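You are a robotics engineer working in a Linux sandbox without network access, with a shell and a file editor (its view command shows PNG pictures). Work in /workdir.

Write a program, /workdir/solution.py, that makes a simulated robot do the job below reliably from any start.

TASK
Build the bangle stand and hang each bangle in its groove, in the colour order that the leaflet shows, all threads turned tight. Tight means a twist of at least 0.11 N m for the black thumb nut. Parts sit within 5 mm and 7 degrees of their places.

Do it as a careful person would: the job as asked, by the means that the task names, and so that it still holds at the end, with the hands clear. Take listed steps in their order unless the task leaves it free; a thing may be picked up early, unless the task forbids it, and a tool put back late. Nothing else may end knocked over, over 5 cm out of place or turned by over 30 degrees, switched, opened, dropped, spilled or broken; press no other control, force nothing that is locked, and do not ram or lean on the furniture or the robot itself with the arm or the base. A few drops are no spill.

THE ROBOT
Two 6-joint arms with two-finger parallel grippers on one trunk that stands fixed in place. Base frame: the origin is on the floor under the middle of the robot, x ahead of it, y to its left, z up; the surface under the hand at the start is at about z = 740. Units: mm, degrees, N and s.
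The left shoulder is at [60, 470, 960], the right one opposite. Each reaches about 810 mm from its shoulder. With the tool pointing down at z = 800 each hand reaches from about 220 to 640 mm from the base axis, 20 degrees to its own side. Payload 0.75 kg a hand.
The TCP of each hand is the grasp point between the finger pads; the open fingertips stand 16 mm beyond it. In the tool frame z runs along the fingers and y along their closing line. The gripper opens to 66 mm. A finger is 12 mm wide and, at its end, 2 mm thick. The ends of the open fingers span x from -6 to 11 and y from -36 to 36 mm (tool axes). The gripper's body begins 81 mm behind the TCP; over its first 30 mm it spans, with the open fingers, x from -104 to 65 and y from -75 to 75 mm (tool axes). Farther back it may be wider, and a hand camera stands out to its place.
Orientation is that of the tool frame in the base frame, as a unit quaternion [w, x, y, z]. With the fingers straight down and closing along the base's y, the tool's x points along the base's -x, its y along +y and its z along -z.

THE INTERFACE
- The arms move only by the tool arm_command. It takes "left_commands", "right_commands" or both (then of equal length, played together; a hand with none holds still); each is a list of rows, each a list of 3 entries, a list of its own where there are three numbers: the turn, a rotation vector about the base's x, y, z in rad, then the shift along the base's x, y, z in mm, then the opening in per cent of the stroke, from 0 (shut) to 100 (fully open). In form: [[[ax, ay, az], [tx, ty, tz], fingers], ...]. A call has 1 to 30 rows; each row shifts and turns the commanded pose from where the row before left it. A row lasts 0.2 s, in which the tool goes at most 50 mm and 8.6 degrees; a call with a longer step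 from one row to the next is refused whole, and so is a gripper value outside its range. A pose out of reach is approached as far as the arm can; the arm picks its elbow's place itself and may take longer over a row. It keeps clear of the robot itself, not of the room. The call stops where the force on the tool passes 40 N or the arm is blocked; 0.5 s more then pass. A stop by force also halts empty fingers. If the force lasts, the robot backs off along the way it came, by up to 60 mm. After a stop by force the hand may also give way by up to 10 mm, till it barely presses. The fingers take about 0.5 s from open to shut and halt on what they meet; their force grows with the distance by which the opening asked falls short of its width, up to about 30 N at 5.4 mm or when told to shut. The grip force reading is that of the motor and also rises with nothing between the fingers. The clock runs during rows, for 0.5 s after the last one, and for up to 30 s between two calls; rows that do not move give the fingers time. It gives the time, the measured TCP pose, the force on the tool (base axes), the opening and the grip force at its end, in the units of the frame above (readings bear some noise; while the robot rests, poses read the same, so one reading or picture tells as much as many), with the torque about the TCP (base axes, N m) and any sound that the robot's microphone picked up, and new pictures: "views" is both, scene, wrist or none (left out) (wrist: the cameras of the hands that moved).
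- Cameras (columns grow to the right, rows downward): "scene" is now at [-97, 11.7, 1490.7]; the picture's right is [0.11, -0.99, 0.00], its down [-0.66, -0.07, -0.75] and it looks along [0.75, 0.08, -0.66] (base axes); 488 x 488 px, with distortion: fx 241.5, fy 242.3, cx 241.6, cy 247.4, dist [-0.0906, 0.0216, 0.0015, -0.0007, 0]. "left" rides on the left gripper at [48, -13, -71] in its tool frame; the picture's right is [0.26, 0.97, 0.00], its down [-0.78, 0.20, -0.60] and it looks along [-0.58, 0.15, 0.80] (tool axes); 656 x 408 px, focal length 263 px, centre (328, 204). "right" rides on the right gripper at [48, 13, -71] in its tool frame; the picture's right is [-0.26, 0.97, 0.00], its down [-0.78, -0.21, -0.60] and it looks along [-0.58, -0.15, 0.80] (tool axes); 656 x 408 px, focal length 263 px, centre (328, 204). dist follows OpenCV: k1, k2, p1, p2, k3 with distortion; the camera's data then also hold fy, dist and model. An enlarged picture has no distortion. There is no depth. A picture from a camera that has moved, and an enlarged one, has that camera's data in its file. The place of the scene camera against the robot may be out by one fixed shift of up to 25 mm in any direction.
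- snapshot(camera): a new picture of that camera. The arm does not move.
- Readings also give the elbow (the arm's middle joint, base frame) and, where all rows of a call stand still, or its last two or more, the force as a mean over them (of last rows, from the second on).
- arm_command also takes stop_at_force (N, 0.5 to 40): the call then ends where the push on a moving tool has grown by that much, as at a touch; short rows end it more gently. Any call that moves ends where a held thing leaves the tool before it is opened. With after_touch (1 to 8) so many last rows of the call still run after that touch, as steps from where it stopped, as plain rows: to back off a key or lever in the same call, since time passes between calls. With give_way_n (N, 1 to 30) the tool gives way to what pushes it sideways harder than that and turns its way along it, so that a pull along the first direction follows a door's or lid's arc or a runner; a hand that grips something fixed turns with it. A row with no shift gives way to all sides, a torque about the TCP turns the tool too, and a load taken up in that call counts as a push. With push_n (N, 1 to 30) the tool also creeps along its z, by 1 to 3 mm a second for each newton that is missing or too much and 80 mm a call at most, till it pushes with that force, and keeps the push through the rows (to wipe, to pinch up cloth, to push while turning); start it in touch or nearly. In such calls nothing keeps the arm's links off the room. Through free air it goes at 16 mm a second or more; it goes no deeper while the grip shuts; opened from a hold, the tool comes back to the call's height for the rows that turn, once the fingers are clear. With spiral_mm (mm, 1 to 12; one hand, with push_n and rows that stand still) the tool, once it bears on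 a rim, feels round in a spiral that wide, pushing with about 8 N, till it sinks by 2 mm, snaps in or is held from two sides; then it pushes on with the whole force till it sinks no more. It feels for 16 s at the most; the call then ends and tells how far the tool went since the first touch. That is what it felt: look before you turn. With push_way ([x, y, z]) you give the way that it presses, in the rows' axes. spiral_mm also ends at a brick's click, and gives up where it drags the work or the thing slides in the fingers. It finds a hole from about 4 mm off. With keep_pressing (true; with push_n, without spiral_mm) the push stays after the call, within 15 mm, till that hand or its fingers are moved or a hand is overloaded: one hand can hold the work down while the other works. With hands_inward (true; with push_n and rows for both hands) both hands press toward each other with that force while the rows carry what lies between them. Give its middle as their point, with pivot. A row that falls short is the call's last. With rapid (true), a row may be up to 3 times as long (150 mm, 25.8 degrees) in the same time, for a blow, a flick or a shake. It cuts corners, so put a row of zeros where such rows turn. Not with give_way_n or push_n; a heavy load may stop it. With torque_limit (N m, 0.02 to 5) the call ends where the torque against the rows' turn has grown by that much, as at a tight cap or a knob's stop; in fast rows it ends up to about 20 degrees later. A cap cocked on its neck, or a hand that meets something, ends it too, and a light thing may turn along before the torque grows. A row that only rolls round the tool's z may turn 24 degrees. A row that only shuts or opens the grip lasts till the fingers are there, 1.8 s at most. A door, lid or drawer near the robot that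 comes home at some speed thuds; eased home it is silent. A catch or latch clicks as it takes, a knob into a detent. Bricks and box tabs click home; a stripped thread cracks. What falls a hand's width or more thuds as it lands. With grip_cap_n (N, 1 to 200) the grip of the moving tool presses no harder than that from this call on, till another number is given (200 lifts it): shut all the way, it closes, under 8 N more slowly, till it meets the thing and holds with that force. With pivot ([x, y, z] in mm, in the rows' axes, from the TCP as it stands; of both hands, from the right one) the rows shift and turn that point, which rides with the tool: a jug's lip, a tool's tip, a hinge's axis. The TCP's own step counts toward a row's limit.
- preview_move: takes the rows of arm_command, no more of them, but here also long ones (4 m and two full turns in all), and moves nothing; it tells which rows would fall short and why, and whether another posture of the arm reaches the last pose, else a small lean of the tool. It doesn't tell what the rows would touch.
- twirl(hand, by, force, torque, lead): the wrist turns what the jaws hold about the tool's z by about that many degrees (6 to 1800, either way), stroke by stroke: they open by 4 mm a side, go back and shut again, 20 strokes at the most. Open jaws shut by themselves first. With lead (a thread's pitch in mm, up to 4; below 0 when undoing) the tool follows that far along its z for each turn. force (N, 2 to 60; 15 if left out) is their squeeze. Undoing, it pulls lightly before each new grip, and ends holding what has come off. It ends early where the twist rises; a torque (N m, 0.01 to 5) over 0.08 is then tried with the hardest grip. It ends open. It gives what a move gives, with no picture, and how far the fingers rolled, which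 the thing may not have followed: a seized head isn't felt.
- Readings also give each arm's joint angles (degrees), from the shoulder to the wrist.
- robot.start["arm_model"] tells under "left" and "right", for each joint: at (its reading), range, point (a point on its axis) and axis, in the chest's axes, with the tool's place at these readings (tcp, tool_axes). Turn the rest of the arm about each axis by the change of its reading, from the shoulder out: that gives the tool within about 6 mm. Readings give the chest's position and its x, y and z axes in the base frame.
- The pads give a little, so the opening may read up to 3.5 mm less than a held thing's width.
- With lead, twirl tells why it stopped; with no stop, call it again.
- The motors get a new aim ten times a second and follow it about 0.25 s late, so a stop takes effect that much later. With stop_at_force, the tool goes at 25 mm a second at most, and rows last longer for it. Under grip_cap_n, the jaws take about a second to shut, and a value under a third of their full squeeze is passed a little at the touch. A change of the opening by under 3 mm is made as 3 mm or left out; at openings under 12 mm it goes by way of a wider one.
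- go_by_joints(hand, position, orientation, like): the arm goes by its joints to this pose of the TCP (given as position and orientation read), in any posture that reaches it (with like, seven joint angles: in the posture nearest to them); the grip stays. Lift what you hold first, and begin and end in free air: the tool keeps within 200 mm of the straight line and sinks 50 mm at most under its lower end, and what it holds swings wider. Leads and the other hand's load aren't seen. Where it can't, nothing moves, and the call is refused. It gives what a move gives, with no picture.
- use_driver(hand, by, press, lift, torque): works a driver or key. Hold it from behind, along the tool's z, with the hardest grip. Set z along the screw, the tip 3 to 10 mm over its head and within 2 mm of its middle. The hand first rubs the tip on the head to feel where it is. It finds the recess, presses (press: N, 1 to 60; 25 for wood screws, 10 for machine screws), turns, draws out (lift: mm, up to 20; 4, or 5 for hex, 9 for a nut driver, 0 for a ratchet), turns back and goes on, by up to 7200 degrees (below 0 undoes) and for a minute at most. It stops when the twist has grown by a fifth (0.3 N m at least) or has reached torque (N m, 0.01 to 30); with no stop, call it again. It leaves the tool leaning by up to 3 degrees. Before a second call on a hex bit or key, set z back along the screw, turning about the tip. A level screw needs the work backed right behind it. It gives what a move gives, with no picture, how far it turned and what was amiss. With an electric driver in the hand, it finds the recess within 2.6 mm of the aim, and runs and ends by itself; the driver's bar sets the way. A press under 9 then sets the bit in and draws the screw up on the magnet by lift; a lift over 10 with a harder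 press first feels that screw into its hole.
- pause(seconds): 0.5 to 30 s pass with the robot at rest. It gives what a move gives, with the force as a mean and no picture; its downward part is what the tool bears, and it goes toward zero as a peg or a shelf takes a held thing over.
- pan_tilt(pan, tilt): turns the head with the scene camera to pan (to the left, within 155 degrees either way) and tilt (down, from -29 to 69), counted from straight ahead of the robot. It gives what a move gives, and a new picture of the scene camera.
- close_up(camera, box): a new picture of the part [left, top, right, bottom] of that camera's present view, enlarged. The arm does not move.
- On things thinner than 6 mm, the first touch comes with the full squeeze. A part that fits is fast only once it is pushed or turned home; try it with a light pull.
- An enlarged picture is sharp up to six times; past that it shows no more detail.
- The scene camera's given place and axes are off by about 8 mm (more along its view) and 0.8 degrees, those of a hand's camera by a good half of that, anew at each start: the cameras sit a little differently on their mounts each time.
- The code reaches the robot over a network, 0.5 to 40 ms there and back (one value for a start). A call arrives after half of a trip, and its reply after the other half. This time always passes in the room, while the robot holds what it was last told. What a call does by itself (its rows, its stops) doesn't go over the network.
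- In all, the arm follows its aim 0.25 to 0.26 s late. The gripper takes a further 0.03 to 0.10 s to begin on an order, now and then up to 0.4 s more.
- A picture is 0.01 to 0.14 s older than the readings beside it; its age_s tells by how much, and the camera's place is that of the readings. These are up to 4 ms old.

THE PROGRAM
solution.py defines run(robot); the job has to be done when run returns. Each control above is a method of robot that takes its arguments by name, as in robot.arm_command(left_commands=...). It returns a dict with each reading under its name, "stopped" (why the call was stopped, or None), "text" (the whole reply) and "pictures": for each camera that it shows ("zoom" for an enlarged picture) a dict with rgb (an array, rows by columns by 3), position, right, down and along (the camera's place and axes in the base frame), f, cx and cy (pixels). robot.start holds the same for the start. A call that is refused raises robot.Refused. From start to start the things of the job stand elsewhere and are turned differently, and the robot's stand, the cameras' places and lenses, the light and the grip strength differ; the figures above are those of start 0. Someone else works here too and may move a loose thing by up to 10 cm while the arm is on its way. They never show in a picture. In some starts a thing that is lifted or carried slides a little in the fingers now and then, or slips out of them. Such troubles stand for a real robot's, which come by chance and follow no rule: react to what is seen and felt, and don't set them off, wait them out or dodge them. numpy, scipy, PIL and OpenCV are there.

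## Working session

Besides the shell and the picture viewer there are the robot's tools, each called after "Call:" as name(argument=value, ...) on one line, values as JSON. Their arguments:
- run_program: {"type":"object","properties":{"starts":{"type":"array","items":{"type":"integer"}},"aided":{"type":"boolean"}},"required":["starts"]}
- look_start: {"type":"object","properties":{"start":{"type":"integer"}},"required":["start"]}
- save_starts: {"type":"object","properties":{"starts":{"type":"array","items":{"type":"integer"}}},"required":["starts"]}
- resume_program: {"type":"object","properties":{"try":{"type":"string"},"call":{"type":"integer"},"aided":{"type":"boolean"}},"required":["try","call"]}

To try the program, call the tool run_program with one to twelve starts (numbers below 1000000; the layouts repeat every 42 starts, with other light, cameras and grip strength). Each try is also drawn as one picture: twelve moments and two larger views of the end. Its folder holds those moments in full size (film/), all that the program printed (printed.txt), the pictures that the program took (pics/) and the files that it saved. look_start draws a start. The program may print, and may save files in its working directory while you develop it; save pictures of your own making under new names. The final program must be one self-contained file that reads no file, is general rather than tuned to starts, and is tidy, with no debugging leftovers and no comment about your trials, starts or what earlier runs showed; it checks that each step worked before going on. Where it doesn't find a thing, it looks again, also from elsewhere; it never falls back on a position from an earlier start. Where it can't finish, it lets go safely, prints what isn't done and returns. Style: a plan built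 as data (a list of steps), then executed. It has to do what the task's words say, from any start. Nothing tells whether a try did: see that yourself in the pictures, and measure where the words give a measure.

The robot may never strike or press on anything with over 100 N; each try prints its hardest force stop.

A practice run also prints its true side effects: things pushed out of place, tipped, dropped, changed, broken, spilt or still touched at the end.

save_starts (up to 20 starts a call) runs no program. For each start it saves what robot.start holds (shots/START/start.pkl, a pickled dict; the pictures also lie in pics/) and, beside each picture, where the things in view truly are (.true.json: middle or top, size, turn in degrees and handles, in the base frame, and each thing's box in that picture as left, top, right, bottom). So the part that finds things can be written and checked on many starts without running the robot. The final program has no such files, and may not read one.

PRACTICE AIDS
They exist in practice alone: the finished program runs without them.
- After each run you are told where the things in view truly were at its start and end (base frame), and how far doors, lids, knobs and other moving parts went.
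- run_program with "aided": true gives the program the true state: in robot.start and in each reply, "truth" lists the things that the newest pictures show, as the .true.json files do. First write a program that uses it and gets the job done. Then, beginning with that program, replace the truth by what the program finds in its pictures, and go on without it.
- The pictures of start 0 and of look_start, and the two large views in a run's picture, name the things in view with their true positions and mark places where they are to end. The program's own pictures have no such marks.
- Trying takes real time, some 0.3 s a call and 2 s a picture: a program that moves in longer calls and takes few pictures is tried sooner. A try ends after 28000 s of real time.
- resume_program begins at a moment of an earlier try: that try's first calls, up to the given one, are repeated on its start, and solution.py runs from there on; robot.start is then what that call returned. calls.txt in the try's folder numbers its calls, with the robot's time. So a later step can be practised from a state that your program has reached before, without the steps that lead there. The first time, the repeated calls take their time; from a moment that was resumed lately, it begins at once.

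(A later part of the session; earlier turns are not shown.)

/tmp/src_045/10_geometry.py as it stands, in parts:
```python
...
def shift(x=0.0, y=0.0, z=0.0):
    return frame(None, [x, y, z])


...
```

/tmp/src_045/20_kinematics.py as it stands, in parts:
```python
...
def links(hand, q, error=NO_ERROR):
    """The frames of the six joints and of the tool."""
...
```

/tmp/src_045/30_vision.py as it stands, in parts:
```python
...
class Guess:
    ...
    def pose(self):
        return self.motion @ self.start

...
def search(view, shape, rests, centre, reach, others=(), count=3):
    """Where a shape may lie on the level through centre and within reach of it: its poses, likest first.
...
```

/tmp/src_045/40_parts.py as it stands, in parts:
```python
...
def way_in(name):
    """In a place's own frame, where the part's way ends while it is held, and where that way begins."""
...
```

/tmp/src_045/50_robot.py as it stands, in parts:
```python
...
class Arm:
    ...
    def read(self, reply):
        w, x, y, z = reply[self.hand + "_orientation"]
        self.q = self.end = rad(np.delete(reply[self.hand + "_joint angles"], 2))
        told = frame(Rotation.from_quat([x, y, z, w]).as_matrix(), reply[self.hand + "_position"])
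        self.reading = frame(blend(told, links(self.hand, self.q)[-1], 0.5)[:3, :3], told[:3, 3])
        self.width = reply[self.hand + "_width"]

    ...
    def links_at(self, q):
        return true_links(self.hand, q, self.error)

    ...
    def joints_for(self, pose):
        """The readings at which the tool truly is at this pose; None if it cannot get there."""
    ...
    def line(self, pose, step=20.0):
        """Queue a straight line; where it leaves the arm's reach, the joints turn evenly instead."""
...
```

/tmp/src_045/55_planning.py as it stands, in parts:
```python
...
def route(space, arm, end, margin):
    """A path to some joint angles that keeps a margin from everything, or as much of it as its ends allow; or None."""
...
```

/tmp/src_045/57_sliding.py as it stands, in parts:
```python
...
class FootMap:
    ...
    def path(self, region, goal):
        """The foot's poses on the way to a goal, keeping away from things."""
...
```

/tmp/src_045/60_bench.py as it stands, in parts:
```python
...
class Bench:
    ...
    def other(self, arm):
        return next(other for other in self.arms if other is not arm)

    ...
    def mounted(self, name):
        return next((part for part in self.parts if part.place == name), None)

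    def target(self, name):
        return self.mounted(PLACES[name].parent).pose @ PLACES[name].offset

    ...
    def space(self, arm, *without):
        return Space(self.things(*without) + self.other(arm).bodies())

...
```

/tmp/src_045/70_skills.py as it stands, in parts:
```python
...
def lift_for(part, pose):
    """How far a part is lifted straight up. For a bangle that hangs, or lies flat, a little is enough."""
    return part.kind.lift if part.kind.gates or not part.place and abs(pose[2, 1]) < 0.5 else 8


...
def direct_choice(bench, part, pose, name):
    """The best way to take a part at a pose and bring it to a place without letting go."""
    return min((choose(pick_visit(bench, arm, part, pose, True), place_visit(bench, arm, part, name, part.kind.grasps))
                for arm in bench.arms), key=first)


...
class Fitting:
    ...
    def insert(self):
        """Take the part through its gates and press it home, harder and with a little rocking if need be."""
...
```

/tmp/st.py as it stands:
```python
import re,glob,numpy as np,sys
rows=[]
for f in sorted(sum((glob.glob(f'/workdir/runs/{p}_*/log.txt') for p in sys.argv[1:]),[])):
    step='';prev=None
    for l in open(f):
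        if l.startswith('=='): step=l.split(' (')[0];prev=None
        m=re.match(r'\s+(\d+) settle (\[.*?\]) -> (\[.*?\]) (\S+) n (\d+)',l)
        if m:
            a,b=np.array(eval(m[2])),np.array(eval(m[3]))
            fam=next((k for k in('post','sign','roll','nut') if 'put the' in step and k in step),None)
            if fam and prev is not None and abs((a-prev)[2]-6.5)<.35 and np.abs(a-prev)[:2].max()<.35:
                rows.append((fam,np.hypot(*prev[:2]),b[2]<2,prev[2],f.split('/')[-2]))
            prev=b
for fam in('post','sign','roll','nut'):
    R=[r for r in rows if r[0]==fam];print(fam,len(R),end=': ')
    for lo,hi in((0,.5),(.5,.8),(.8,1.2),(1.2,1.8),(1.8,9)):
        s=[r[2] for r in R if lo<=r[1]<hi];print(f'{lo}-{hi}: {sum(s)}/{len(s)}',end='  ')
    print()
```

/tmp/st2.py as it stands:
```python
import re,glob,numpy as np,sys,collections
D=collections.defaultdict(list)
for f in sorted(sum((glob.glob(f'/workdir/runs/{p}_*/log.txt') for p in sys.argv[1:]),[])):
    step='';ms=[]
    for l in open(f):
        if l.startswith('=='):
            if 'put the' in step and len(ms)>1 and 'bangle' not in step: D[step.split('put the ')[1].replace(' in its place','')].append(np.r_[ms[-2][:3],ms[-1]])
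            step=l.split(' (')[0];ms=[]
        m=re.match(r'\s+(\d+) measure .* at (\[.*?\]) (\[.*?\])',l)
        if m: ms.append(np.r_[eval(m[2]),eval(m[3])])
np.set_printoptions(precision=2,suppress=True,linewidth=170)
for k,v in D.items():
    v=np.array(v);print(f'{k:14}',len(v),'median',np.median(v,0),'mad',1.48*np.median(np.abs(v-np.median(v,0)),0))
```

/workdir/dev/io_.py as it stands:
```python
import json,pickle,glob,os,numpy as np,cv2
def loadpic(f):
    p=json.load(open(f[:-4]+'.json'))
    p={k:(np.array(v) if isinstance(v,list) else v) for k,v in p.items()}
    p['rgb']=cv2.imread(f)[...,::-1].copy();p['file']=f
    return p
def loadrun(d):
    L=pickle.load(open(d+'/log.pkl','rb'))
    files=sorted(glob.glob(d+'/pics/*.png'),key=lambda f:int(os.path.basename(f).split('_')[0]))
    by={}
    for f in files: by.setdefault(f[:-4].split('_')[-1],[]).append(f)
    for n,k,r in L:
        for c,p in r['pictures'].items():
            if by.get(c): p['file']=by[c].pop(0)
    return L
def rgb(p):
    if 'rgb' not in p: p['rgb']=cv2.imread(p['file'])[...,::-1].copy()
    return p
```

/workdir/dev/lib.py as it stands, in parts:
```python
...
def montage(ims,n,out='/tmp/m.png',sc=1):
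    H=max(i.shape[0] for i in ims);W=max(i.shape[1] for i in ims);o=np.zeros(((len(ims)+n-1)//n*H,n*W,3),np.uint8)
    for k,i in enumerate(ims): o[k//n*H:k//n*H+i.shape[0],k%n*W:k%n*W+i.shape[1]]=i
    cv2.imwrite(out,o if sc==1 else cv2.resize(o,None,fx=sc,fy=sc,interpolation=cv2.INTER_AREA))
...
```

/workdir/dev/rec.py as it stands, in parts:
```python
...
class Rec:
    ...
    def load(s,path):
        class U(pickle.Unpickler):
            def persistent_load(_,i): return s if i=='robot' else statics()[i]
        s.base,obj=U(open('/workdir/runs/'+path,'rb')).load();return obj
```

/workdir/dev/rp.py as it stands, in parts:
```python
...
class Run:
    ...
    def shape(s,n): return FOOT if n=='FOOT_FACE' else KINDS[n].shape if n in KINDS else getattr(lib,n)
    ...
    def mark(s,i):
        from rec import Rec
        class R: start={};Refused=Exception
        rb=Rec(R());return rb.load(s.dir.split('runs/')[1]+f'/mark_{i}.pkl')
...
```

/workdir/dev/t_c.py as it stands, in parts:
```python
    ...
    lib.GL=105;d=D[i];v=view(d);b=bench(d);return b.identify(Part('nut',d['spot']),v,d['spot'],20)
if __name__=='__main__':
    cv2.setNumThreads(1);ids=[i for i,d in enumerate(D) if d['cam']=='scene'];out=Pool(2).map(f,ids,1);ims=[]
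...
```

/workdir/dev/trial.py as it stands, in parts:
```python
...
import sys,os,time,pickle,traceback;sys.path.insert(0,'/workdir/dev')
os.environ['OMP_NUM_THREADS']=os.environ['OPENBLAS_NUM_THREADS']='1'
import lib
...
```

Call:
run_program(starts=[348,352,361,339,338,343,350,353,365,367,376,347])

```text
start 348: the program ran to its end; ended at 1422 s after 1222 calls; force stops 0; side effects: none; picture: runs/045_start348/film.png
truly, at the start (base frame, mm): bangle stand foot middle [550.0, 16.0, 752.0], turned 85.0 degrees; price sign middle [645.0, -277.0, 772.0], turned -90.0 degrees; short post middle [648.0, 304.0, 801.0], turned -87.0 degrees; long velvet roll middle [426.0, 294.0, 764.0], turned 73.0 degrees; red bangle middle [553.0, -215.0, 777.0], turned -90.0 degrees; orange bangle middle [461.0, -131.0, 777.0], turned -90.0 degrees; yellow bangle middle [461.0, -299.0, 777.0], turned -90.0 degrees; green bangle middle [553.0, -257.0, 777.0], turned -90.0 degrees; middling post middle [640.0, 439.0, 826.0], turned -87.0 degrees; long velvet roll middle [513.0, 306.0, 764.0], turned -84.0 degrees; teal bangle middle [461.0, -215.0, 777.0], turned -90.0 degrees; blue bangle middle [553.0, -131.0, 777.0], turned -90.0 degrees; purple bangle middle [553.0, -299.0, 777.0], turned -90.0 degrees; pink bangle middle [461.0, -173.0, 777.0], turned -90.0 degrees; tall post middle [644.0, 371.0, 851.0], turned -87.0 degrees; short velvet roll middle [599.0, 433.0, 764.0], turned 96.0 degrees
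truly, at the end (base frame, mm): bangle stand foot middle [401.0, 39.0, 752.0], turned -2.0 degrees; price sign middle [397.0, -66.0, 777.0], turned -2.0 degrees; short post middle [399.0, -26.0, 797.0], turned 177.0 degrees; long velvet roll middle [402.0, 54.0, 870.0], turned 179.0 degrees; red bangle middle [318.0, -22.0, 807.0], turned -4.0 degrees; orange bangle middle [357.0, -24.0, 807.0], turned -4.0 degrees; yellow bangle middle [443.0, -28.0, 807.0], turned -4.0 degrees; green bangle middle [481.0, -30.0, 807.0], turned -5.0 degrees; middling post middle [402.0, 54.0, 822.0], turned -93.0 degrees; long velvet roll middle [399.0, -26.0, 820.0], turned -3.0 degrees; teal bangle middle [320.0, 55.0, 857.0], turned -2.0 degrees; blue bangle middle [358.0, 55.0, 857.0], turned 0.0 degrees; purple bangle middle [444.0, 53.0, 857.0], turned 180.0 degrees; pink bangle middle [482.0, 53.0, 857.0], turned 179.0 degrees; tall post middle [405.0, 134.0, 847.0], turned 178.0 degrees; short velvet roll middle [405.0, 134.0, 920.0], turned 178.0 degrees
real 2772

start 352: the program ran to its end; ended at 1121 s after 1027 calls; force stops 0; side effects: none; picture: runs/045_start352/film.png
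truly, at the start (base frame, mm): bangle stand foot middle [428.0, 78.0, 752.0], turned 16.0 degrees; price sign middle [495.0, -277.0, 772.0], turned -90.0 degrees; short post middle [519.0, 296.0, 801.0], turned -91.0 degrees; long velvet roll middle [282.0, 397.0, 762.0], turned 90.0 degrees; red bangle middle [403.0, -215.0, 777.0], turned -90.0 degrees; orange bangle middle [311.0, -131.0, 777.0], turned -90.0 degrees; yellow bangle middle [311.0, -299.0, 777.0], turned -90.0 degrees; green bangle middle [403.0, -257.0, 777.0], turned -90.0 degrees; middling post middle [521.0, 432.0, 826.0], turned -91.0 degrees; long velvet roll middle [384.0, 366.0, 764.0], turned -91.0 degrees; teal bangle middle [311.0, -215.0, 777.0], turned -90.0 degrees; blue bangle middle [403.0, -131.0, 777.0], turned -90.0 degrees; purple bangle middle [403.0, -299.0, 777.0], turned -90.0 degrees; pink bangle middle [311.0, -173.0, 777.0], turned -90.0 degrees; tall post middle [520.0, 364.0, 851.0], turned -91.0 degrees; short velvet roll middle [440.0, 397.0, 764.0], turned 80.0 degrees
truly, at the end (base frame, mm): bangle stand foot middle [395.0, 59.0, 752.0], turned -37.0 degrees; price sign middle [331.0, -25.0, 777.0], turned -37.0 degrees; short post middle [356.0, 7.0, 797.0], turned 53.0 degrees; long velvet roll middle [404.0, 71.0, 870.0], turned 143.0 degrees; red bangle middle [292.0, 56.0, 807.0], turned -37.0 degrees; orange bangle middle [323.0, 33.0, 807.0], turned -38.0 degrees; yellow bangle middle [391.0, -19.0, 807.0], turned -39.0 degrees; green bangle middle [421.0, -41.0, 807.0], turned -37.0 degrees; middling post middle [404.0, 71.0, 822.0], turned -127.0 degrees; long velvet roll middle [356.0, 8.0, 820.0], turned 143.0 degrees; teal bangle middle [340.0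, 120.0, 857.0], turned -36.0 degrees; blue bangle middle [371.0, 96.0, 856.0], turned -37.0 degrees; purple bangle middle [439.0, 45.0, 857.0], turned -37.0 degrees; pink bangle middle [468.0, 22.0, 857.0], turned -38.0 degrees; tall post middle [452.0, 135.0, 847.0], turned 144.0 degrees; short velvet roll middle [452.0, 135.0, 920.0], turned 143.0 degrees
real 2188

start 361: the program ran to its end; ended at 1180 s after 1025 calls; force stops 0; side effects: none; picture: runs/045_start361/film.png
truly, at the start (base frame, mm): bangle stand foot middle [446.0, -63.0, 752.0], turned -109.0 degrees; price sign middle [545.0, -377.0, 772.0], turned -90.0 degrees; short post middle [549.0, 196.0, 801.0], turned -86.0 degrees; long velvet roll middle [304.0, 246.0, 762.0], turned 113.0 degrees; red bangle middle [453.0, -315.0, 777.0], turned -90.0 degrees; orange bangle middle [361.0, -231.0, 777.0], turned -90.0 degrees; yellow bangle middle [361.0, -399.0, 777.0], turned -90.0 degrees; green bangle middle [453.0, -357.0, 777.0], turned -90.0 degrees; middling post middle [540.0, 332.0, 826.0], turned -86.0 degrees; long velvet roll middle [412.0, 341.0, 764.0], turned -89.0 degrees; teal bangle middle [361.0, -315.0, 777.0], turned -90.0 degrees; blue bangle middle [453.0, -231.0, 777.0], turned -90.0 degrees; purple bangle middle [453.0, -399.0, 777.0], turned -90.0 degrees; pink bangle middle [361.0, -273.0, 777.0], turned -90.0 degrees; tall post middle [545.0, 264.0, 851.0], turned -86.0 degrees; short velvet roll middle [455.0, 177.0, 764.0], turned -180.0 degrees
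truly, at the end (base frame, mm): bangle stand foot middle [384.0, -32.0, 752.0], turned -11.0 degrees; price sign middle [364.0, -135.0, 777.0], turned -11.0 degrees; short post middle [371.0, -96.0, 797.0], turned 169.0 degrees; long velvet roll middle [386.0, -18.0, 870.0], turned -12.0 degrees; red bangle middle [293.0, -79.0, 807.0], turned -13.0 degrees; orange bangle middle [331.0, -87.0, 807.0], turned -13.0 degrees; yellow bangle middle [415.0, -106.0, 807.0], turned -15.0 degrees; green bangle middle [451.0, -114.0, 807.0], turned -14.0 degrees; middling post middle [386.0, -18.0, 822.0], turned -102.0 degrees; long velvet roll middle [371.0, -96.0, 820.0], turned -13.0 degrees; teal bangle middle [308.0, -1.0, 857.0], turned -13.0 degrees; blue bangle middle [345.0, -9.0, 857.0], turned -13.0 degrees; purple bangle middle [428.0, -26.0, 857.0], turned -13.0 degrees; pink bangle middle [467.0, -34.0, 857.0], turned -13.0 degrees; tall post middle [402.0, 61.0, 847.0], turned -101.0 degrees; short velvet roll middle [402.0, 61.0, 920.0], turned 169.0 degrees
real 2364

start 339: the program ran to its end; ended at 1264 s after 1089 calls; force stops 0; side effects: none; picture: runs/045_start339/film.png
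truly, at the start (base frame, mm): bangle stand foot middle [496.0, 130.0, 752.0], turned 95.0 degrees; price sign middle [584.0, -292.0, 772.0], turned -92.0 degrees; short post middle [599.0, 301.0, 801.0], turned -98.0 degrees; long velvet roll middle [394.0, 411.0, 764.0], turned 87.0 degrees; red bangle middle [494.0, -228.0, 777.0], turned -92.0 degrees; orange bangle middle [404.0, -141.0, 777.0], turned -92.0 degrees; yellow bangle middle [400.0, -309.0, 777.0], turned -92.0 degrees; green bangle middle [493.0, -270.0, 777.0], turned -92.0 degrees; middling post middle [617.0, 436.0, 826.0], turned -98.0 degrees; long velvet roll middle [473.0, 387.0, 764.0], turned -98.0 degrees; teal bangle middle [402.0, -225.0, 777.0], turned -92.0 degrees; blue bangle middle [496.0, -144.0, 777.0], turned -92.0 degrees; purple bangle middle [492.0, -312.0, 777.0], turned -92.0 degrees; pink bangle middle [403.0, -183.0, 777.0], turned -92.0 degrees; tall post middle [608.0, 369.0, 851.0], turned -98.0 degrees; short velvet roll middle [550.0, 309.0, 764.0], turned -95.0 degrees
truly, at the end (base frame, mm): bangle stand foot middle [392.0, 42.0, 752.0], turned -20.0 degrees; price sign middle [356.0, -57.0, 777.0], turned -20.0 degrees; short post middle [370.0, -19.0, 797.0], turned 159.0 degrees; long velvet roll middle [370.0, -19.0, 820.0], turned -21.0 degrees; red bangle middle [294.0, 9.0, 807.0], turned -22.0 degrees; orange bangle middle [330.0, -4.0, 807.0], turned -22.0 degrees; yellow bangle middle [409.0, -34.0, 807.0], turned -21.0 degrees; green bangle middle [445.0, -48.0, 807.0], turned -22.0 degrees; middling post middle [397.0, 56.0, 822.0], turned -110.0 degrees; long velvet roll middle [397.0, 56.0, 870.0], turned -20.0 degrees; teal bangle middle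 [321.0, 83.0, 857.0], turned -21.0 degrees; blue bangle middle [357.0, 70.0, 857.0], turned -19.0 degrees; purple bangle middle [436.0, 42.0, 856.0], turned -20.0 degrees; pink bangle middle [472.0, 29.0, 857.0], turned -20.0 degrees; tall post middle [424.0, 131.0, 847.0], turned -109.0 degrees; short velvet roll middle [424.0, 131.0, 920.0], turned -19.0 degrees
put the middle roll: the left arm was stopped: stopped in row 6 (left hand): the held thin
real 2456

start 338: the program ran to its end; ended at 1298 s after 1192 calls; force stops 0; side effects: none; picture: runs/045_start338/film.png
truly, at the start (base frame, mm): bangle stand foot middle [474.0, -80.0, 752.0], turned 172.0 degrees; price sign middle [558.0, -438.0, 772.0], turned -89.0 degrees; short post middle [545.0, 147.0, 801.0], turned -90.0 degrees; long velvet roll middle [300.0, 168.0, 760.0], turned 86.0 degrees; red bangle middle [465.0, -378.0, 777.0], turned -89.0 degrees; orange bangle middle [371.0, -296.0, 777.0], turned -89.0 degrees; yellow bangle middle [375.0, -464.0, 777.0], turned -89.0 degrees; green bangle middle [466.0, -420.0, 777.0], turned -89.0 degrees; middling post middle [545.0, 283.0, 826.0], turned -90.0 degrees; long velvet roll middle [377.0, 205.0, 764.0], turned -87.0 degrees; teal bangle middle [373.0, -380.0, 777.0], turned -89.0 degrees; blue bangle middle [463.0, -294.0, 777.0], turned -89.0 degrees; purple bangle middle [467.0, -462.0, 777.0], turned -89.0 degrees; pink bangle middle [372.0, -338.0, 777.0], turned -89.0 degrees; tall post middle [545.0, 215.0, 851.0], turned -90.0 degrees; short velvet roll middle [464.0, 191.0, 764.0], turned 103.0 degrees
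truly, at the end (base frame, mm): bangle stand foot middle [384.0, -112.0, 752.0], turned 119.0 degrees; price sign middle [475.0, -62.0, 777.0], turned 119.0 degrees; short post middle [441.0, -81.0, 797.0], turned -152.0 degrees; long velvet roll middle [370.0, -119.0, 870.0], turned 118.0 degrees; red bangle middle [477.0, -152.0, 806.0], turned -64.0 degrees; orange bangle middle [459.0, -118.0, 807.0], turned -64.0 degrees; yellow bangle middle [421.0, -42.0, 807.0], turned -61.0 degrees; green bangle middle [404.0, -8.0, 807.0], turned -63.0 degrees; middling post middle [370.0, -119.0, 822.0], turned -151.0 degrees; long velvet roll middle [441.0, -81.0, 820.0], turned -63.0 degrees; teal bangle middle [409.0, -190.0, 857.0], turned -61.0 degrees; blue bangle middle [390.0, -155.0, 857.0], turned -60.0 degrees; purple bangle middle [351.0, -83.0, 856.0], turned -61.0 degrees; pink bangle middle [332.0, -49.0, 857.0], turned -62.0 degrees; tall post middle [300.0, -157.0, 847.0], turned -151.0 degrees; short velvet roll middle [300.0, -157.0, 920.0], turned 118.0 degrees
put the middle roll: the left arm fell short of where it was sent
put the middle roll: the long roll is no longer where it was
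put the middle roll: the long roll is nowhere to be seen
put the top roll: the short roll is no longer where it was
put the low nut: the right arm has no clear way to [ 349. -244.  805.]
real 2546

start 343: the program ran to its end; ended at 1781 s after 1527 calls; force stops 0; side effects: none; picture: runs/045_start343/film.png
truly, at the start (base frame, mm): bangle stand foot middle [595.0, 85.0, 752.0], turned 164.0 degrees; price sign middle [637.0, -267.0, 772.0], turned -81.0 degrees; short post middle [614.0, 306.0, 801.0], turned -97.0 degrees; long velvet roll middle [426.0, 398.0, 764.0], turned -97.0 degrees; red bangle middle [537.0, -219.0, 777.0], turned -81.0 degrees; orange bangle middle [434.0, -150.0, 777.0], turned -81.0 degrees; yellow bangle middle [459.0, -316.0, 777.0], turned -81.0 degrees; green bangle middle [544.0, -261.0, 777.0], turned -81.0 degrees; middling post middle [631.0, 441.0, 826.0], turned -97.0 degrees; long velvet roll middle [487.0, 391.0, 764.0], turned -97.0 degrees; teal bangle middle [446.0, -233.0, 777.0], turned -81.0 degrees; blue bangle middle [525.0, -136.0, 777.0], turned -81.0 degrees; purple bangle middle [550.0, -302.0, 777.0], turned -81.0 degrees; pink bangle middle [440.0, -192.0, 777.0], turned -81.0 degrees; tall post middle [622.0, 373.0, 851.0], turned -97.0 degrees; short velvet roll middle [552.0, 340.0, 764.0], turned 93.0 degrees
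truly, at the end (base frame, mm): bangle stand foot middle [420.0, 40.0, 752.0], turned -9.0 degrees; price sign middle [403.0, -64.0, 777.0], turned -9.0 degrees; short post middle [410.0, -24.0, 797.0], turned 171.0 degrees; long velvet roll middle [410.0, -24.0, 820.0], turned -9.0 degrees; red bangle middle [332.0, -11.0, 807.0], turned -10.0 degrees; orange bangle middle [369.0, -17.0, 807.0], turned -8.0 degrees; yellow bangle middle [453.0, -31.0, 807.0], turned -10.0 degrees; green bangle middle [490.0, -37.0, 807.0], turned -10.0 degrees; middling post middle [423.0, 55.0, 822.0], turned -99.0 degrees; long velvet roll middle [423.0, 55.0, 870.0], turned -9.0 degrees; teal bangle middle [343.0, 67.0, 856.0], turned -9.0 degrees; blue bangle middle [380.0, 62.0, 857.0], turned -8.0 degrees; purple bangle middle [466.0, 48.0, 857.0], turned 170.0 degrees; pink bangle middle [503.0, 42.0, 857.0], turned 171.0 degrees; tall post middle [436.0, 134.0, 847.0], turned -98.0 degrees; short velvet roll middle [435.0, 134.0, 920.0], turned 172.0 degrees
set the foot where both arms reach it: the left arm was stopped: stopped in row 6 (left ha
set the foot where both arms reach it: the left arm was stopped: stopped in row 5 (left ha
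put the middle nut: the nut does not go in
real 3382

start 350: the program ran to its end; ended at 1344 s after 1212 calls; force stops 0; side effects: none; picture: runs/045_start350/film.png
truly, at the start (base frame, mm): bangle stand foot middle [553.0, -17.0, 752.0], turned -8.0 degrees; price sign middle [611.0, -352.0, 772.0], turned -92.0 degrees; short post middle [628.0, 201.0, 801.0], turned -92.0 degrees; long velvet roll middle [419.0, 253.0, 764.0], turned -82.0 degrees; red bangle middle [522.0, -286.0, 777.0], turned -92.0 degrees; orange bangle middle [433.0, -199.0, 777.0], turned -92.0 degrees; yellow bangle middle [426.0, -366.0, 777.0], turned -92.0 degrees; green bangle middle [520.0, -328.0, 777.0], turned -92.0 degrees; middling post middle [633.0, 337.0, 826.0], turned -92.0 degrees; long velvet roll middle [495.0, 274.0, 764.0], turned -92.0 degrees; teal bangle middle [430.0, -282.0, 777.0], turned -92.0 degrees; blue bangle middle [525.0, -202.0, 777.0], turned -92.0 degrees; purple bangle middle [518.0, -370.0, 777.0], turned -92.0 degrees; pink bangle middle [432.0, -241.0, 777.0], turned -92.0 degrees; tall post middle [631.0, 269.0, 851.0], turned -92.0 degrees; short velvet roll middle [552.0, 344.0, 764.0], turned -90.0 degrees
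truly, at the end (base frame, mm): bangle stand foot middle [407.0, 9.0, 752.0], turned 2.0 degrees; price sign middle [524.0, -163.0, 747.0], turned -6.0 degrees; short post middle [409.0, -56.0, 797.0], turned -178.0 degrees; long velvet roll middle [409.0, -56.0, 820.0], turned 1.0 degrees; red bangle middle [328.0, -58.0, 807.0], turned 3.0 degrees; orange bangle middle [367.0, -57.0, 807.0], turned 1.0 degrees; yellow bangle middle [451.0, -55.0, 807.0], turned -179.0 degrees; green bangle middle [490.0, -54.0, 807.0], turned -179.0 degrees; middling post middle [407.0, 24.0, 822.0], turned -178.0 degrees; long velvet roll middle [407.0, 24.0, 870.0], turned -178.0 degrees; teal bangle middle [327.0, 21.0, 857.0], turned 3.0 degrees; blue bangle middle [363.0, 22.0, 857.0], turned 5.0 degrees; purple bangle middle [450.0, 26.0, 857.0], turned -177.0 degrees; pink bangle middle [487.0, 27.0, 857.0], turned -177.0 degrees; tall post middle [404.0, 104.0, 847.0], turned -88.0 degrees; short velvet roll middle [404.0, 104.0, 920.0], turned 2.0 degrees
put the sign: the right arm was stopped: stopped in row 12 (right hand): the held thing le
put the sign: the sign cannot be taken where it lies
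GAVE UP
put the middle roll: the left arm was stopped: stopped in row 6 (left hand): the held thin
put the blue bangle: something is in the way of the right hand
put the white bangle: the right arm was stopped: stopped in row 5 (right hand): the held t
put the white bangle: the right hand closed to 0 mm instead of 11
real 2612

start 353: the program ran to its end; ended at 1256 s after 1152 calls; force stops 0; side effects: none; picture: runs/045_start353/film.png
truly, at the start (base frame, mm): bangle stand foot middle [529.0, 38.0, 752.0], turned -158.0 degrees; price sign middle [602.0, -331.0, 772.0], turned -81.0 degrees; short post middle [617.0, 249.0, 801.0], turned -97.0 degrees; long velvet roll middle [431.0, 413.0, 764.0], turned 84.0 degrees; red bangle middle [502.0, -284.0, 777.0], turned -81.0 degrees; orange bangle middle [398.0, -215.0, 777.0], turned -81.0 degrees; yellow bangle middle [424.0, -381.0, 777.0], turned -81.0 degrees; green bangle middle [508.0, -325.0, 777.0], turned -81.0 degrees; long velvet roll middle [491.0, 334.0, 764.0], turned -97.0 degrees; teal bangle middle [411.0, -298.0, 777.0], turned -81.0 degrees; blue bangle middle [489.0, -201.0, 777.0], turned -81.0 degrees; purple bangle middle [515.0, -367.0, 777.0], turned -81.0 degrees; pink bangle middle [404.0, -256.0, 777.0], turned -81.0 degrees; tall post middle [626.0, 317.0, 851.0], turned -97.0 degrees; short velvet roll middle [549.0, 380.0, 764.0], turned 76.0 degrees; white bangle middle [417.0, -339.0, 777.0], turned -81.0 degrees
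truly, at the end (base frame, mm): bangle stand foot middle [408.0, 43.0, 752.0], turned -23.0 degrees; price sign middle [368.0, -54.0, 777.0], turned -23.0 degrees; short post middle [383.0, -17.0, 797.0], turned -114.0 degrees; long velvet roll middle [383.0, -17.0, 820.0], turned 156.0 degrees; red bangle middle [310.0, 16.0, 807.0], turned -24.0 degrees; orange bangle middle [343.0, 1.0, 807.0], turned -26.0 degrees; yellow bangle middle [423.0, -35.0, 807.0], turned -25.0 degrees; green bangle middle [457.0, -50.0, 807.0], turned -24.0 degrees; middling post middle [414.0, 56.0, 822.0], turned -113.0 degrees; long velvet roll middle [414.0, 56.0, 870.0], turned -23.0 degrees; teal bangle middle [340.0, 88.0, 857.0], turned -23.0 degrees; blue bangle middle [375.0, 73.0, 856.0], turned -22.0 degrees; purple bangle middle [455.0, 39.0, 857.0], turned -22.0 degrees; pink bangle middle [489.0, 25.0, 857.0], turned -23.0 degrees; tall post middle [446.0, 130.0, 847.0], turned 157.0 degrees; short velvet roll middle [446.0, 130.0, 920.0], turned -24.0 degrees
real 2413

start 365: the program ran to its end; ended at 2022 s after 1888 calls; force stops 0; side effects: bs bangle red on the floor; bs bangle teal on the floor; picture: runs/045_start365/film.png
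truly, at the start (base frame, mm): bangle stand foot middle [570.0, 82.0, 752.0], turned -92.0 degrees; price sign middle [659.0, -332.0, 772.0], turned -85.0 degrees; short post middle [635.0, 245.0, 801.0], turned -88.0 degrees; long velvet roll middle [434.0, 306.0, 764.0], turned -88.0 degrees; red bangle middle [563.0, -279.0, 777.0], turned -85.0 degrees; orange bangle middle [463.0, -203.0, 777.0], turned -85.0 degrees; yellow bangle middle [478.0, -371.0, 777.0], turned -85.0 degrees; green bangle middle [566.0, -321.0, 777.0], turned -85.0 degrees; middling post middle [630.0, 381.0, 826.0], turned -88.0 degrees; long velvet roll middle [496.0, 308.0, 764.0], turned -88.0 degrees; teal bangle middle [471.0, -287.0, 777.0], turned -85.0 degrees; blue bangle middle [555.0, -195.0, 777.0], turned -85.0 degrees; purple bangle middle [570.0, -363.0, 777.0], turned -85.0 degrees; pink bangle middle [467.0, -245.0, 777.0], turned -85.0 degrees; tall post middle [632.0, 313.0, 851.0], turned -88.0 degrees; short velvet roll middle [565.0, 284.0, 764.0], turned 98.0 degrees
truly, at the end (base frame, mm): bangle stand foot middle [430.0, 35.0, 752.0], turned -8.0 degrees; price sign middle [415.0, -68.0, 777.0], turned -8.0 degrees; short post middle [421.0, -29.0, 797.0], turned 171.0 degrees; long velvet roll middle [433.0, 50.0, 870.0], turned 171.0 degrees; red bangle middle [-7.0, -654.0, 30.0], turned 31.0 degrees; orange bangle middle [380.0, -22.0, 807.0], turned -11.0 degrees; yellow bangle middle [463.0, -36.0, 807.0], turned -11.0 degrees; green bangle middle [500.0, -43.0, 807.0], turned -11.0 degrees; long velvet roll middle [421.0, -29.0, 820.0], turned 170.0 degrees; teal bangle middle [-453.0, -525.0, 6.0], turned -76.0 degrees; blue bangle middle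 [391.0, 56.0, 857.0], turned -9.0 degrees; purple bangle middle [474.0, 43.0, 857.0], turned 171.0 degrees; pink bangle middle [510.0, 38.0, 857.0], turned 172.0 degrees; tall post middle [445.0, 129.0, 847.0], turned 172.0 degrees; short velvet roll middle [444.0, 129.0, 920.0], turned 172.0 degrees; white bangle middle [401.0, 135.0, 907.0], turned -6.0 degrees
put the red bangle: the right arm was stopped: stopped in row 24 (right hand): the held th
put the red bangle: the red bangle is nowhere to be seen
GAVE UP
put the teal bangle: the right arm was stopped: stopped in row 10 (right hand): the held t
put the teal bangle: the teal bangle is nowhere to be seen
check the stand: the red bangle is nowhere to be seen
real 3775

start 367: the program ran to its end; ended at 709 s after 576 calls; force stops 0; side effects: bs roll0 on the floor; picture: runs/045_start367/film.png
truly, at the start (base frame, mm): bangle stand foot middle [548.0, 72.0, 752.0], turned -95.0 degrees; price sign middle [640.0, -291.0, 772.0], turned -89.0 degrees; short post middle [656.0, 298.0, 801.0], turned -93.0 degrees; long velvet roll middle [413.0, 349.0, 760.0], turned -98.0 degrees; red bangle middle [548.0, -230.0, 777.0], turned -89.0 degrees; orange bangle middle [454.0, -147.0, 777.0], turned -89.0 degrees; yellow bangle middle [457.0, -315.0, 777.0], turned -89.0 degrees; green bangle middle [548.0, -272.0, 777.0], turned -89.0 degrees; middling post middle [664.0, 434.0, 826.0], turned -93.0 degrees; long velvet roll middle [524.0, 374.0, 764.0], turned -93.0 degrees; teal bangle middle [456.0, -231.0, 777.0], turned -89.0 degrees; blue bangle middle [546.0, -146.0, 777.0], turned -89.0 degrees; purple bangle middle [549.0, -314.0, 777.0], turned -89.0 degrees; pink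 bangle middle [455.0, -189.0, 777.0], turned -89.0 degrees; tall post middle [660.0, 366.0, 851.0], turned -93.0 degrees; short velvet roll middle [583.0, 343.0, 764.0], turned 76.0 degrees
truly, at the end (base frame, mm): bangle stand foot middle [459.0, 72.0, 752.0], turned -35.0 degrees; price sign middle [398.0, -14.0, 777.0], turned -35.0 degrees; short post middle [421.0, 19.0, 797.0], turned -125.0 degrees; red bangle middle [548.0, -230.0, 777.0], turned -89.0 degrees; orange bangle middle [455.0, -148.0, 777.0], turned -89.0 degrees; yellow bangle middle [457.0, -315.0, 777.0], turned -89.0 degrees; green bangle middle [549.0, -272.0, 777.0], turned -89.0 degrees; middling post middle [467.0, 85.0, 822.0], turned -125.0 degrees; long velvet roll middle [421.0, 19.0, 820.0], turned -35.0 degrees; teal bangle middle [456.0, -231.0, 777.0], turned -89.0 degrees; blue bangle middle [547.0, -146.0, 777.0], turned -89.0 degrees; purple bangle middle [549.0, -314.0, 777.0], turned -89.0 degrees; pink bangle middle [455.0, -190.0, 777.0], turned -89.0 degrees; tall post middle [514.0, 150.0, 847.0], turned -125.0 degrees; short velvet roll middle [571.0, 356.0, 764.0], turned 69.0 degrees; white bangle middle [457.0, -273.0, 777.0], turned -89.0 degrees
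put the middling post: the middling post does not come free
put the middling post: the left arm cannot reach [653. 449. 866.]
put the middling post: the left hand closed to 18 mm instead of 15
put the middling post: the left hand closed to 20 mm instead of 15
put the middle roll: the left arm was stopped: stopped in row 10 (left hand): the held thi
put the middle roll: the long roll is nowhere to be seen
GAVE UP
real 1230

start 376: the program ran to its end; ended at 1225 s after 1038 calls; force stops 0; side effects: none; picture: runs/045_start376/film.png
truly, at the start (base frame, mm): bangle stand foot middle [467.0, 81.0, 752.0], turned 90.0 degrees; price sign middle [553.0, -255.0, 772.0], turned -83.0 degrees; short post middle [540.0, 296.0, 801.0], turned -93.0 degrees; long velvet roll middle [345.0, 425.0, 764.0], turned 93.0 degrees; red bangle middle [454.0, -204.0, 777.0], turned -83.0 degrees; orange bangle middle [353.0, -131.0, 777.0], turned -83.0 degrees; yellow bangle middle [373.0, -298.0, 777.0], turned -83.0 degrees; green bangle middle [459.0, -246.0, 777.0], turned -83.0 degrees; middling post middle [547.0, 432.0, 826.0], turned -93.0 degrees; long velvet roll middle [418.0, 478.0, 764.0], turned -98.0 degrees; teal bangle middle [363.0, -215.0, 777.0], turned -83.0 degrees; blue bangle middle [444.0, -121.0, 777.0], turned -83.0 degrees; purple bangle middle [464.0, -287.0, 777.0], turned -83.0 degrees; pink bangle middle [358.0, -173.0, 777.0], turned -83.0 degrees; tall post middle [544.0, 364.0, 851.0], turned -93.0 degrees; short velvet roll middle [470.0, 368.0, 764.0], turned -93.0 degrees
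truly, at the end (base frame, mm): bangle stand foot middle [395.0, 71.0, 752.0], turned -33.0 degrees; price sign middle [338.0, -16.0, 777.0], turned -33.0 degrees; short post middle [359.0, 17.0, 797.0], turned 56.0 degrees; long velvet roll middle [359.0, 17.0, 820.0], turned -35.0 degrees; red bangle middle [292.0, 64.0, 807.0], turned -33.0 degrees; orange bangle middle [323.0, 43.0, 807.0], turned -35.0 degrees; yellow bangle middle [395.0, -8.0, 807.0], turned -36.0 degrees; green bangle middle [425.0, -30.0, 807.0], turned -34.0 degrees; middling post middle [403.0, 84.0, 822.0], turned -123.0 degrees; long velvet roll middle [403.0, 84.0, 870.0], turned -33.0 degrees; teal bangle middle [334.0, 129.0, 857.0], turned -31.0 degrees; blue bangle middle [369.0, 106.0, 857.0], turned -33.0 degrees; purple bangle middle [438.0, 61.0, 857.0], turned -33.0 degrees; pink bangle middle [470.0, 40.0, 857.0], turned -33.0 degrees; tall post middle [447.0, 151.0, 847.0], turned 148.0 degrees; short velvet roll middle [447.0, 151.0, 920.0], turned -32.0 degrees
put the top roll: the left hand closed to 0 mm instead of 31
real 2446

start 347: the program ran to its end; ended at 1215 s after 1090 calls; force stops 0; side effects: none; picture: runs/045_start347/film.png
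truly, at the start (base frame, mm): bangle stand foot middle [560.0, -19.0, 752.0], turned -102.0 degrees; price sign middle [654.0, -323.0, 772.0], turned -93.0 degrees; short post middle [639.0, 247.0, 801.0], turned -98.0 degrees; long velvet roll middle [451.0, 331.0, 764.0], turned -98.0 degrees; red bangle middle [566.0, -257.0, 777.0], turned -93.0 degrees; orange bangle middle [479.0, -168.0, 777.0], turned -93.0 degrees; yellow bangle middle [470.0, -336.0, 777.0], turned -93.0 degrees; green bangle middle [564.0, -299.0, 777.0], turned -93.0 degrees; middling post middle [656.0, 382.0, 826.0], turned -98.0 degrees; long velvet roll middle [513.0, 332.0, 764.0], turned -98.0 degrees; teal bangle middle [474.0, -252.0, 777.0], turned -93.0 degrees; blue bangle middle [571.0, -173.0, 777.0], turned -93.0 degrees; purple bangle middle [562.0, -341.0, 777.0], turned -93.0 degrees; pink bangle middle [476.0, -210.0, 777.0], turned -93.0 degrees; tall post middle [648.0, 314.0, 851.0], turned -98.0 degrees; short velvet roll middle [584.0, 291.0, 764.0], turned 67.0 degrees
truly, at the end (base frame, mm): bangle stand foot middle [415.0, 23.0, 752.0], turned -4.0 degrees; price sign middle [407.0, -82.0, 777.0], turned -4.0 degrees; short post middle [410.0, -42.0, 797.0], turned 176.0 degrees; long velvet roll middle [416.0, 38.0, 870.0], turned 176.0 degrees; red bangle middle [330.0, -39.0, 807.0], turned -2.0 degrees; orange bangle middle [368.0, -40.0, 807.0], turned -4.0 degrees; yellow bangle middle [453.0, -44.0, 806.0], turned -2.0 degrees; green bangle middle [491.0, -46.0, 807.0], turned -3.0 degrees; middling post middle [416.0, 38.0, 822.0], turned -94.0 degrees; long velvet roll middle [410.0, -42.0, 820.0], turned -2.0 degrees; teal bangle middle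 [335.0, 43.0, 857.0], turned -4.0 degrees; blue bangle middle [372.0, 41.0, 856.0], turned -6.0 degrees; purple bangle middle [458.0, 35.0, 857.0], turned 176.0 degrees; pink bangle middle [496.0, 32.0, 857.0], turned 177.0 degrees; tall post middle [422.0, 117.0, 847.0], turned 177.0 degrees; short velvet roll middle [422.0, 118.0, 920.0], turned -3.0 degrees
real 2402
```

```bash
cd /workdir/dev; cat > /tmp/sl.py <<'EOF'
import sys,glob,pickle,re;sys.path.insert(0,'/workdir/dev')
from lib import *
for d in sorted(sum((glob.glob(f'/workdir/runs/{p}_*') for p in sys.argv[1:]),[])):
    try: L=pickle.load(open(d+'/log.pkl','rb'));txt=open(d+'/log.txt').read()
    except Exception: continue
    steps=[(int(m[2]),m[1]) for m in re.finditer(r'== \d+ (.*) \(call (\d+)',txt)]
    for i,(n,k,r) in enumerate(L):
        if r.get('stopped') and 'held thing left' in r['stopped']:
            h='left' if 'left_commands' in k else 'right';rows=k[h+'_commands'];row=int(re.search(r'row (\d+)',r['stopped'])[1])
            prev=next(x[2] for x in L[i-1::-1] if h+'_position' in x[2]);P=np.array(prev[h+'_position'])+np.cumsum([x[1] for x in rows],0)
            print(d[-12:],i,[s for c,s in steps if c<i][-1][8:-13],f'row {row}/{len(rows)} at',np.round(r[h+'_position']),'step',np.round(rows[row-1][1]),'from',np.round(prev[h+'_position']),'to',P[-1].round(),'minx',P[:,0].min().round(),'maxz',P[:,2].max().round())
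EOF
/tmp/py /tmp/sl.py 045 043 042 041 037; python /tmp/st.py 045; python /tmp/st2.py 045
```

```text
037_start201 814 orange bangle row 24/26 at [243.  -1. 928.] step [  2.  -8. -33.] from [ 403. -178.  861.] to [243. -26. 850.] minx 225.0 maxz 1105.0
042_start267 127 sign row 4/4 at [ 661. -387.  821.] step [-0. -0.  8.] from [ 662. -386.  797.] to [ 663. -387.  840.] minx 663.0 maxz 840.0
043_start306 415 top roll row 6/6 at [593. 457. 824.] step [-0. -0.  9.] from [595. 457. 774.] to [596. 456. 836.] minx 596.0 maxz 836.0
043_start324 427 top nut row 8/15 at [514. -94. 979.] step [-6. 34. -6.] from [ 526. -166.  804.] to [415. 110. 975.] minx 412.0 maxz 990.0
045_start339 343 middle roll row 6/6 at [470. 378. 826.] step [-0.  0.  9.] from [472. 377. 776.] to [474. 377. 836.] minx 473.0 maxz 836.0
045_start343 136 foot where both  row 6/6 at [627. 164. 780.] step [-1. -4.  0.] from [625. 179. 773.] to [625. 163. 773.] minx 625.0 maxz 773.0
045_start343 154 foot where both  row 5/5 at [622. 148. 780.] step [-4. -7. -0.] from [630. 175. 772.] to [619. 149. 772.] minx 619.0 maxz 772.0
045_start350 128 sign row 12/19 at [ 489. -158.  925.] step [-19.  19.  -0.] from [ 611. -358.  830.] to [408. -92. 816.] minx 408.0 maxz 927.0
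045_start350 410 middle roll row 6/6 at [494. 282. 829.] step [-0.  0.  9.] from [497. 280. 776.] to [499. 280. 838.] minx 498.0 maxz 838.0
045_start350 951 white bangle row 5/22 at [ 432. -327. 1035.] step [-9. -4. 43.] from [ 429. -327.  859.] to [307.  81. 946.] minx 305.0 maxz 1042.0
045_start365 1032 red bangle row 24/30 at [ 309.  -64. 1045.] step [-19.  38.  -2.] from [ 561. -278.  856.] to [285. -23. 833.] minx 283.0 maxz 1074.0
045_start365 1307 teal bangle row 10/25 at [ 306. -394. 1058.] step [-3. 11. -1.] from [ 475. -287.  857.] to [297.  53. 894.] minx 294.0 maxz 1044.0
045_start367 414 middle roll row 10/27 at [ 414.  322. 1055.] step [  6. -15.  -2.] from [399. 360. 821.] to [460.  93. 934.] minx 392.0 maxz 1062.0
post 61: 0-0.5: 14/24  0.5-0.8: 6/13  0.8-1.2: 7/11  1.2-1.8: 3/6  1.8-9: 4/7  
sign 16: 0-0.5: 6/8  0.5-0.8: 4/5  0.8-1.2: 1/2  1.2-1.8: 0/1  1.8-9: 0/0  
roll 70: 0-0.5: 41/45  0.5-0.8: 8/9  0.8-1.2: 7/7  1.2-1.8: 7/8  1.8-9: 1/1  
nut 48: 0-0.5: 15/25  0.5-0.8: 6/9  0.8-1.2: 6/8  1.2-1.8: 3/4  1.8-9: 1/2  
sign           11 median [-0.5  0.3  0.8 -0.7  0.3  0.8 -0.1  0.5  0. ] mad [0.3  0.15 0.15 0.74 0.3  0.15 0.15 0.44 0.15]
short post     12 median [-0.2  -0.2   0.75 -0.15  0.    0.8   0.    0.    0.  ] mad [0.44 0.3  0.59 0.22 0.15 0.15 0.15 0.15 0.3 ]
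middling post  12 median [ 0.15  0.05  1.3   0.1   0.    1.15 -0.1   0.05  0.15] mad [0.22 0.07 0.3  0.22 0.22 0.15 0.   0.07 0.22]
tall post      12 median [ 0.3  -0.05  1.4   0.3   0.    1.45 -0.1   0.1   0.05] mad [0.3  0.07 0.74 0.15 0.15 0.3  0.07 0.15 0.07]
low roll       12 median [0.05 0.05 0.   0.1  0.   0.05 0.1  0.1  0.15] mad [0.15 0.15 0.15 0.22 0.15 0.3  0.15 0.3  0.52]
middle roll    11 median [ 0.   0.1  0.   0.2  0.   0.   0.  -0.1  0.1] mad [0.3  0.15 0.3  0.3  0.3  0.3  0.15 0.3  0.15]
top roll       11 median [ 0.  -0.1  0.   0.1 -0.1 -0.2  0.  -0.1  0.1] mad [0.15 0.15 0.15 0.15 0.15 0.15 0.15 0.15 0.59]
top nut        11 median [0.  0.1 4.1 0.  0.  4.  0.2 0.9 0. ] mad [0.3  0.44 0.15 0.15 0.15 0.15 0.59 0.89 0.  ]
middle nut     11 median [-0.1 -0.2  3.9  0.1  0.   4.   0.4  1.5  0. ] mad [0.3  0.15 0.44 0.3  0.15 0.15 0.59 1.33 0.  ]
low nut        11 median [-0.1 -0.1  4.1  0.  -0.1  4.   0.5  0.2  0. ] mad [0.3  0.15 0.3  0.15 0.15 0.15 0.74 1.33 0.  ]
```

```bash
cd /workdir/dev; cat > mk_carry.py <<'EOF'
"dev: cases of carrying, from the marks of runs"
import sys,glob,pickle,os;os.environ['OMP_NUM_THREADS']=os.environ['OPENBLAS_NUM_THREADS']='1'
from rp import *
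out=[]
for d in sorted(glob.glob('/workdir/runs/045_*'))[int(sys.argv[1])::2]:
    R=Run.__new__(Run);R.dir=d
    for i,st in enumerate(PLAN):
        if st.action is not mount or not os.path.exists(f'{d}/mark_{i-1}.pkl'): continue
        b=R.mark(i-1);name=st.arguments[0]
        P=[p for p in b.parts if p.name==PLACES[name].part and not p.place and p.pose is not None]
        if not P or not b.mounted(PLACES[name].parent): continue
        c,p=min(((direct_choice(b,p,p.pose,name),p) for p in P),key=lambda x:x[0].cost)
        if not c.arm or c.blockers: continue
        arm=c.arm;tool=shift(z=lift_for(p,p.pose))@p.pose@c.symmetries[0]@c.grasp.pose
        end=b.target(name)@shift(*way_in(name)[1])@c.symmetries[1]@c.grasp.pose
        # the other arm as it stands at the end of this step
        o=b.other(arm);q=None
        if os.path.exists(f'{d}/mark_{i}.pkl'): q=next(a for a in R.mark(i).arms if a.hand==o.hand).q
        out.append((d,i-1,name,b.parts.index(p),arm.hand,arm.joints_for(tool),arm.joints_for(end),inv(c.grasp.pose),c.grasp.width,q))
pickle.dump(out,open(f'/tmp/carry{sys.argv[1]}.pkl','wb'));print(len(out))
EOF
(/tmp/py mk_carry.py 0 &  /tmp/py mk_carry.py 1; wait)
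cat > t_carry.py <<'EOF'
import sys,pickle,os,time,collections;os.environ['OMP_NUM_THREADS']=os.environ['OPENBLAS_NUM_THREADS']='1'
from rp import *
def cases(k=None):
    for d,i,name,pi,hand,q0,q1,held,width,qo in sum((pickle.load(open(f'/tmp/carry{j}.pkl','rb')) for j in ((0,1) if k is None else (k,))),[]):
        R=Run.__new__(Run);R.dir=d;b=R.mark(i);arm=next(a for a in b.arms if a.hand==hand)
        for a,q in((arm,q0),(b.other(arm),qo)):
            if q is not None: a.q=a.end=q;a.reading=links(a.hand,q)[-1]
        arm.load,arm.held,arm.width,arm.opening=b.parts[pi],held,width,0
        if q0 is not None and q1 is not None: yield d[-3:],name,b,arm,q1
def track(arm,path): return np.array([put(arm.links_at(q)[-1]@arm.held,arm.load.shape.middle) for q in np.vstack([arm.q,path])])
def stats(b,P):
    s=norm(np.diff(P,axis=0),axis=1);M=(P[1:]+P[:-1])/2;ins=put(inv(b.edge),M)[:,0]
    return s.sum(),(s*(M[:,2]-TABLE)).sum()/s.sum(),P[:,2].max()-TABLE,s[ins<20].sum(),s[ins<60].sum(),len(s)
if __name__=='__main__':
    D=collections.defaultdict(list);out=[]
    for run_,name,b,arm,q1 in cases(int(sys.argv[1])):
        t=time.process_time();path=b.way(arm,q1,20.) if hasattr(b,'way') else route(b.space(arm),arm,q1,20.);t=time.process_time()-t
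        if path is None: print('none',run_,name);continue
        P=track(arm,path);out.append((run_,name,P,b.edge,np.r_[stats(b,P),t]))
    pickle.dump(out,open(f'/tmp/tracks{sys.argv[1]}.pkl','wb'))
EOF
cat > t_carry2.py <<'EOF'
import pickle,collections,sys
from lib import *
out=sum((pickle.load(open(f'/tmp/tracks{j}.pkl','rb')) for j in(0,1)),[]);D=collections.defaultdict(list)
for r,name,P,e,s in out: D[name].append(s)
np.set_printoptions(precision=1);print('len meanh maxh <20 <60 rows cpu')
for k,v in D.items(): print(f'{k:14}',len(v),np.mean(v,0))
print('all',np.mean([o[4] for o in out],0),'max cpu',max(o[4][-1] for o in out))
ims=[]
for run_ in sys.argv[1:]:
    im=np.full((450,520,3),255,np.uint8)
    for r,name,P,e,s in out:
        if r==run_:
            cv2.line(im,(0,int(450-(e[0,3]-150)*.7)),(520,int(450-(e[0,3]-150)*.7)),(0,0,0),1)
            for a,c in zip(P,P[1:]):
                h=np.clip((a[2]-800)/250,0,1);cv2.line(im,(int(260-a[1]*.5),int(450-(a[0]-150)*.7)),(int(260-c[1]*.5),int(450-(c[0]-150)*.7)),(int(255*(1-h)),0,int(255*h)),1,cv2.LINE_AA)
    ims.append(im)
if ims: montage(ims,2)
EOF
(/tmp/py t_carry.py 0 & /tmp/py t_carry.py 1; wait); /tmp/py t_carry2.py 365 367 350 338
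```

```text
101
116
none 338 middle roll
len meanh maxh <20 <60 rows cpu
sign           7 [525.2 143.4 162.7   0.    0.   17.6   0.1]
short post     12 [429.1 127.4 141.2   0.    0.   23.2   0.1]
middling post  12 [793.6 267.3 316.8   0.    0.   20.9   0.1]
tall post      12 [385.3 187.9 197.    0.    0.   22.4   0.1]
low roll       12 [706.2 226.1 269.8   0.    0.   34.8   0.2]
top roll       11 [453.8 222.5 262.4   0.    0.   18.7   0.2]
top nut        9 [664.8 209.5 255.2  17.1  27.1  26.4   0.2]
middle nut     10 [488.  176.2 205.8   0.    0.   22.8   0.2]
orange bangle  11 [740.  199.1 253.9 279.6 362.5  22.5   0.6]
yellow bangle  11 [806.7 232.6 309.4  19.   44.3  24.2   0.6]
blue bangle    11 [725.8 207.7 242.5 163.1 241.2  21.    0.6]
purple bangle  11 [1008.5  256.3  322.1   64.8  123.9   27.9    0.6]
white bangle   11 [925.9 258.5 301.7 129.9 286.8  24.    0.5]
black bangle   11 [875.5 241.8 290.6  58.9 107.2  25.1   0.6]
red bangle     11 [836.7 205.7 260.  276.8 377.3  23.5   0.6]
green bangle   11 [691.5 206.7 270.4   0.    7.3  22.4   0.5]
teal bangle    11 [758.  219.9 260.7 157.3 306.1  21.6   0.6]
pink bangle    11 [764.6 240.3 317.5   3.7  31.6  24.8   0.6]
middle roll    11 [590.1 232.1 277.7   0.    0.   37.2   0.2]
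low nut        5 [412.5 137.9 156.5   0.    0.   26.2   0.1]
all [688.7 213.3 258.   60.8  99.6  24.4   0.4] max cpu 0.9811813459999996
```

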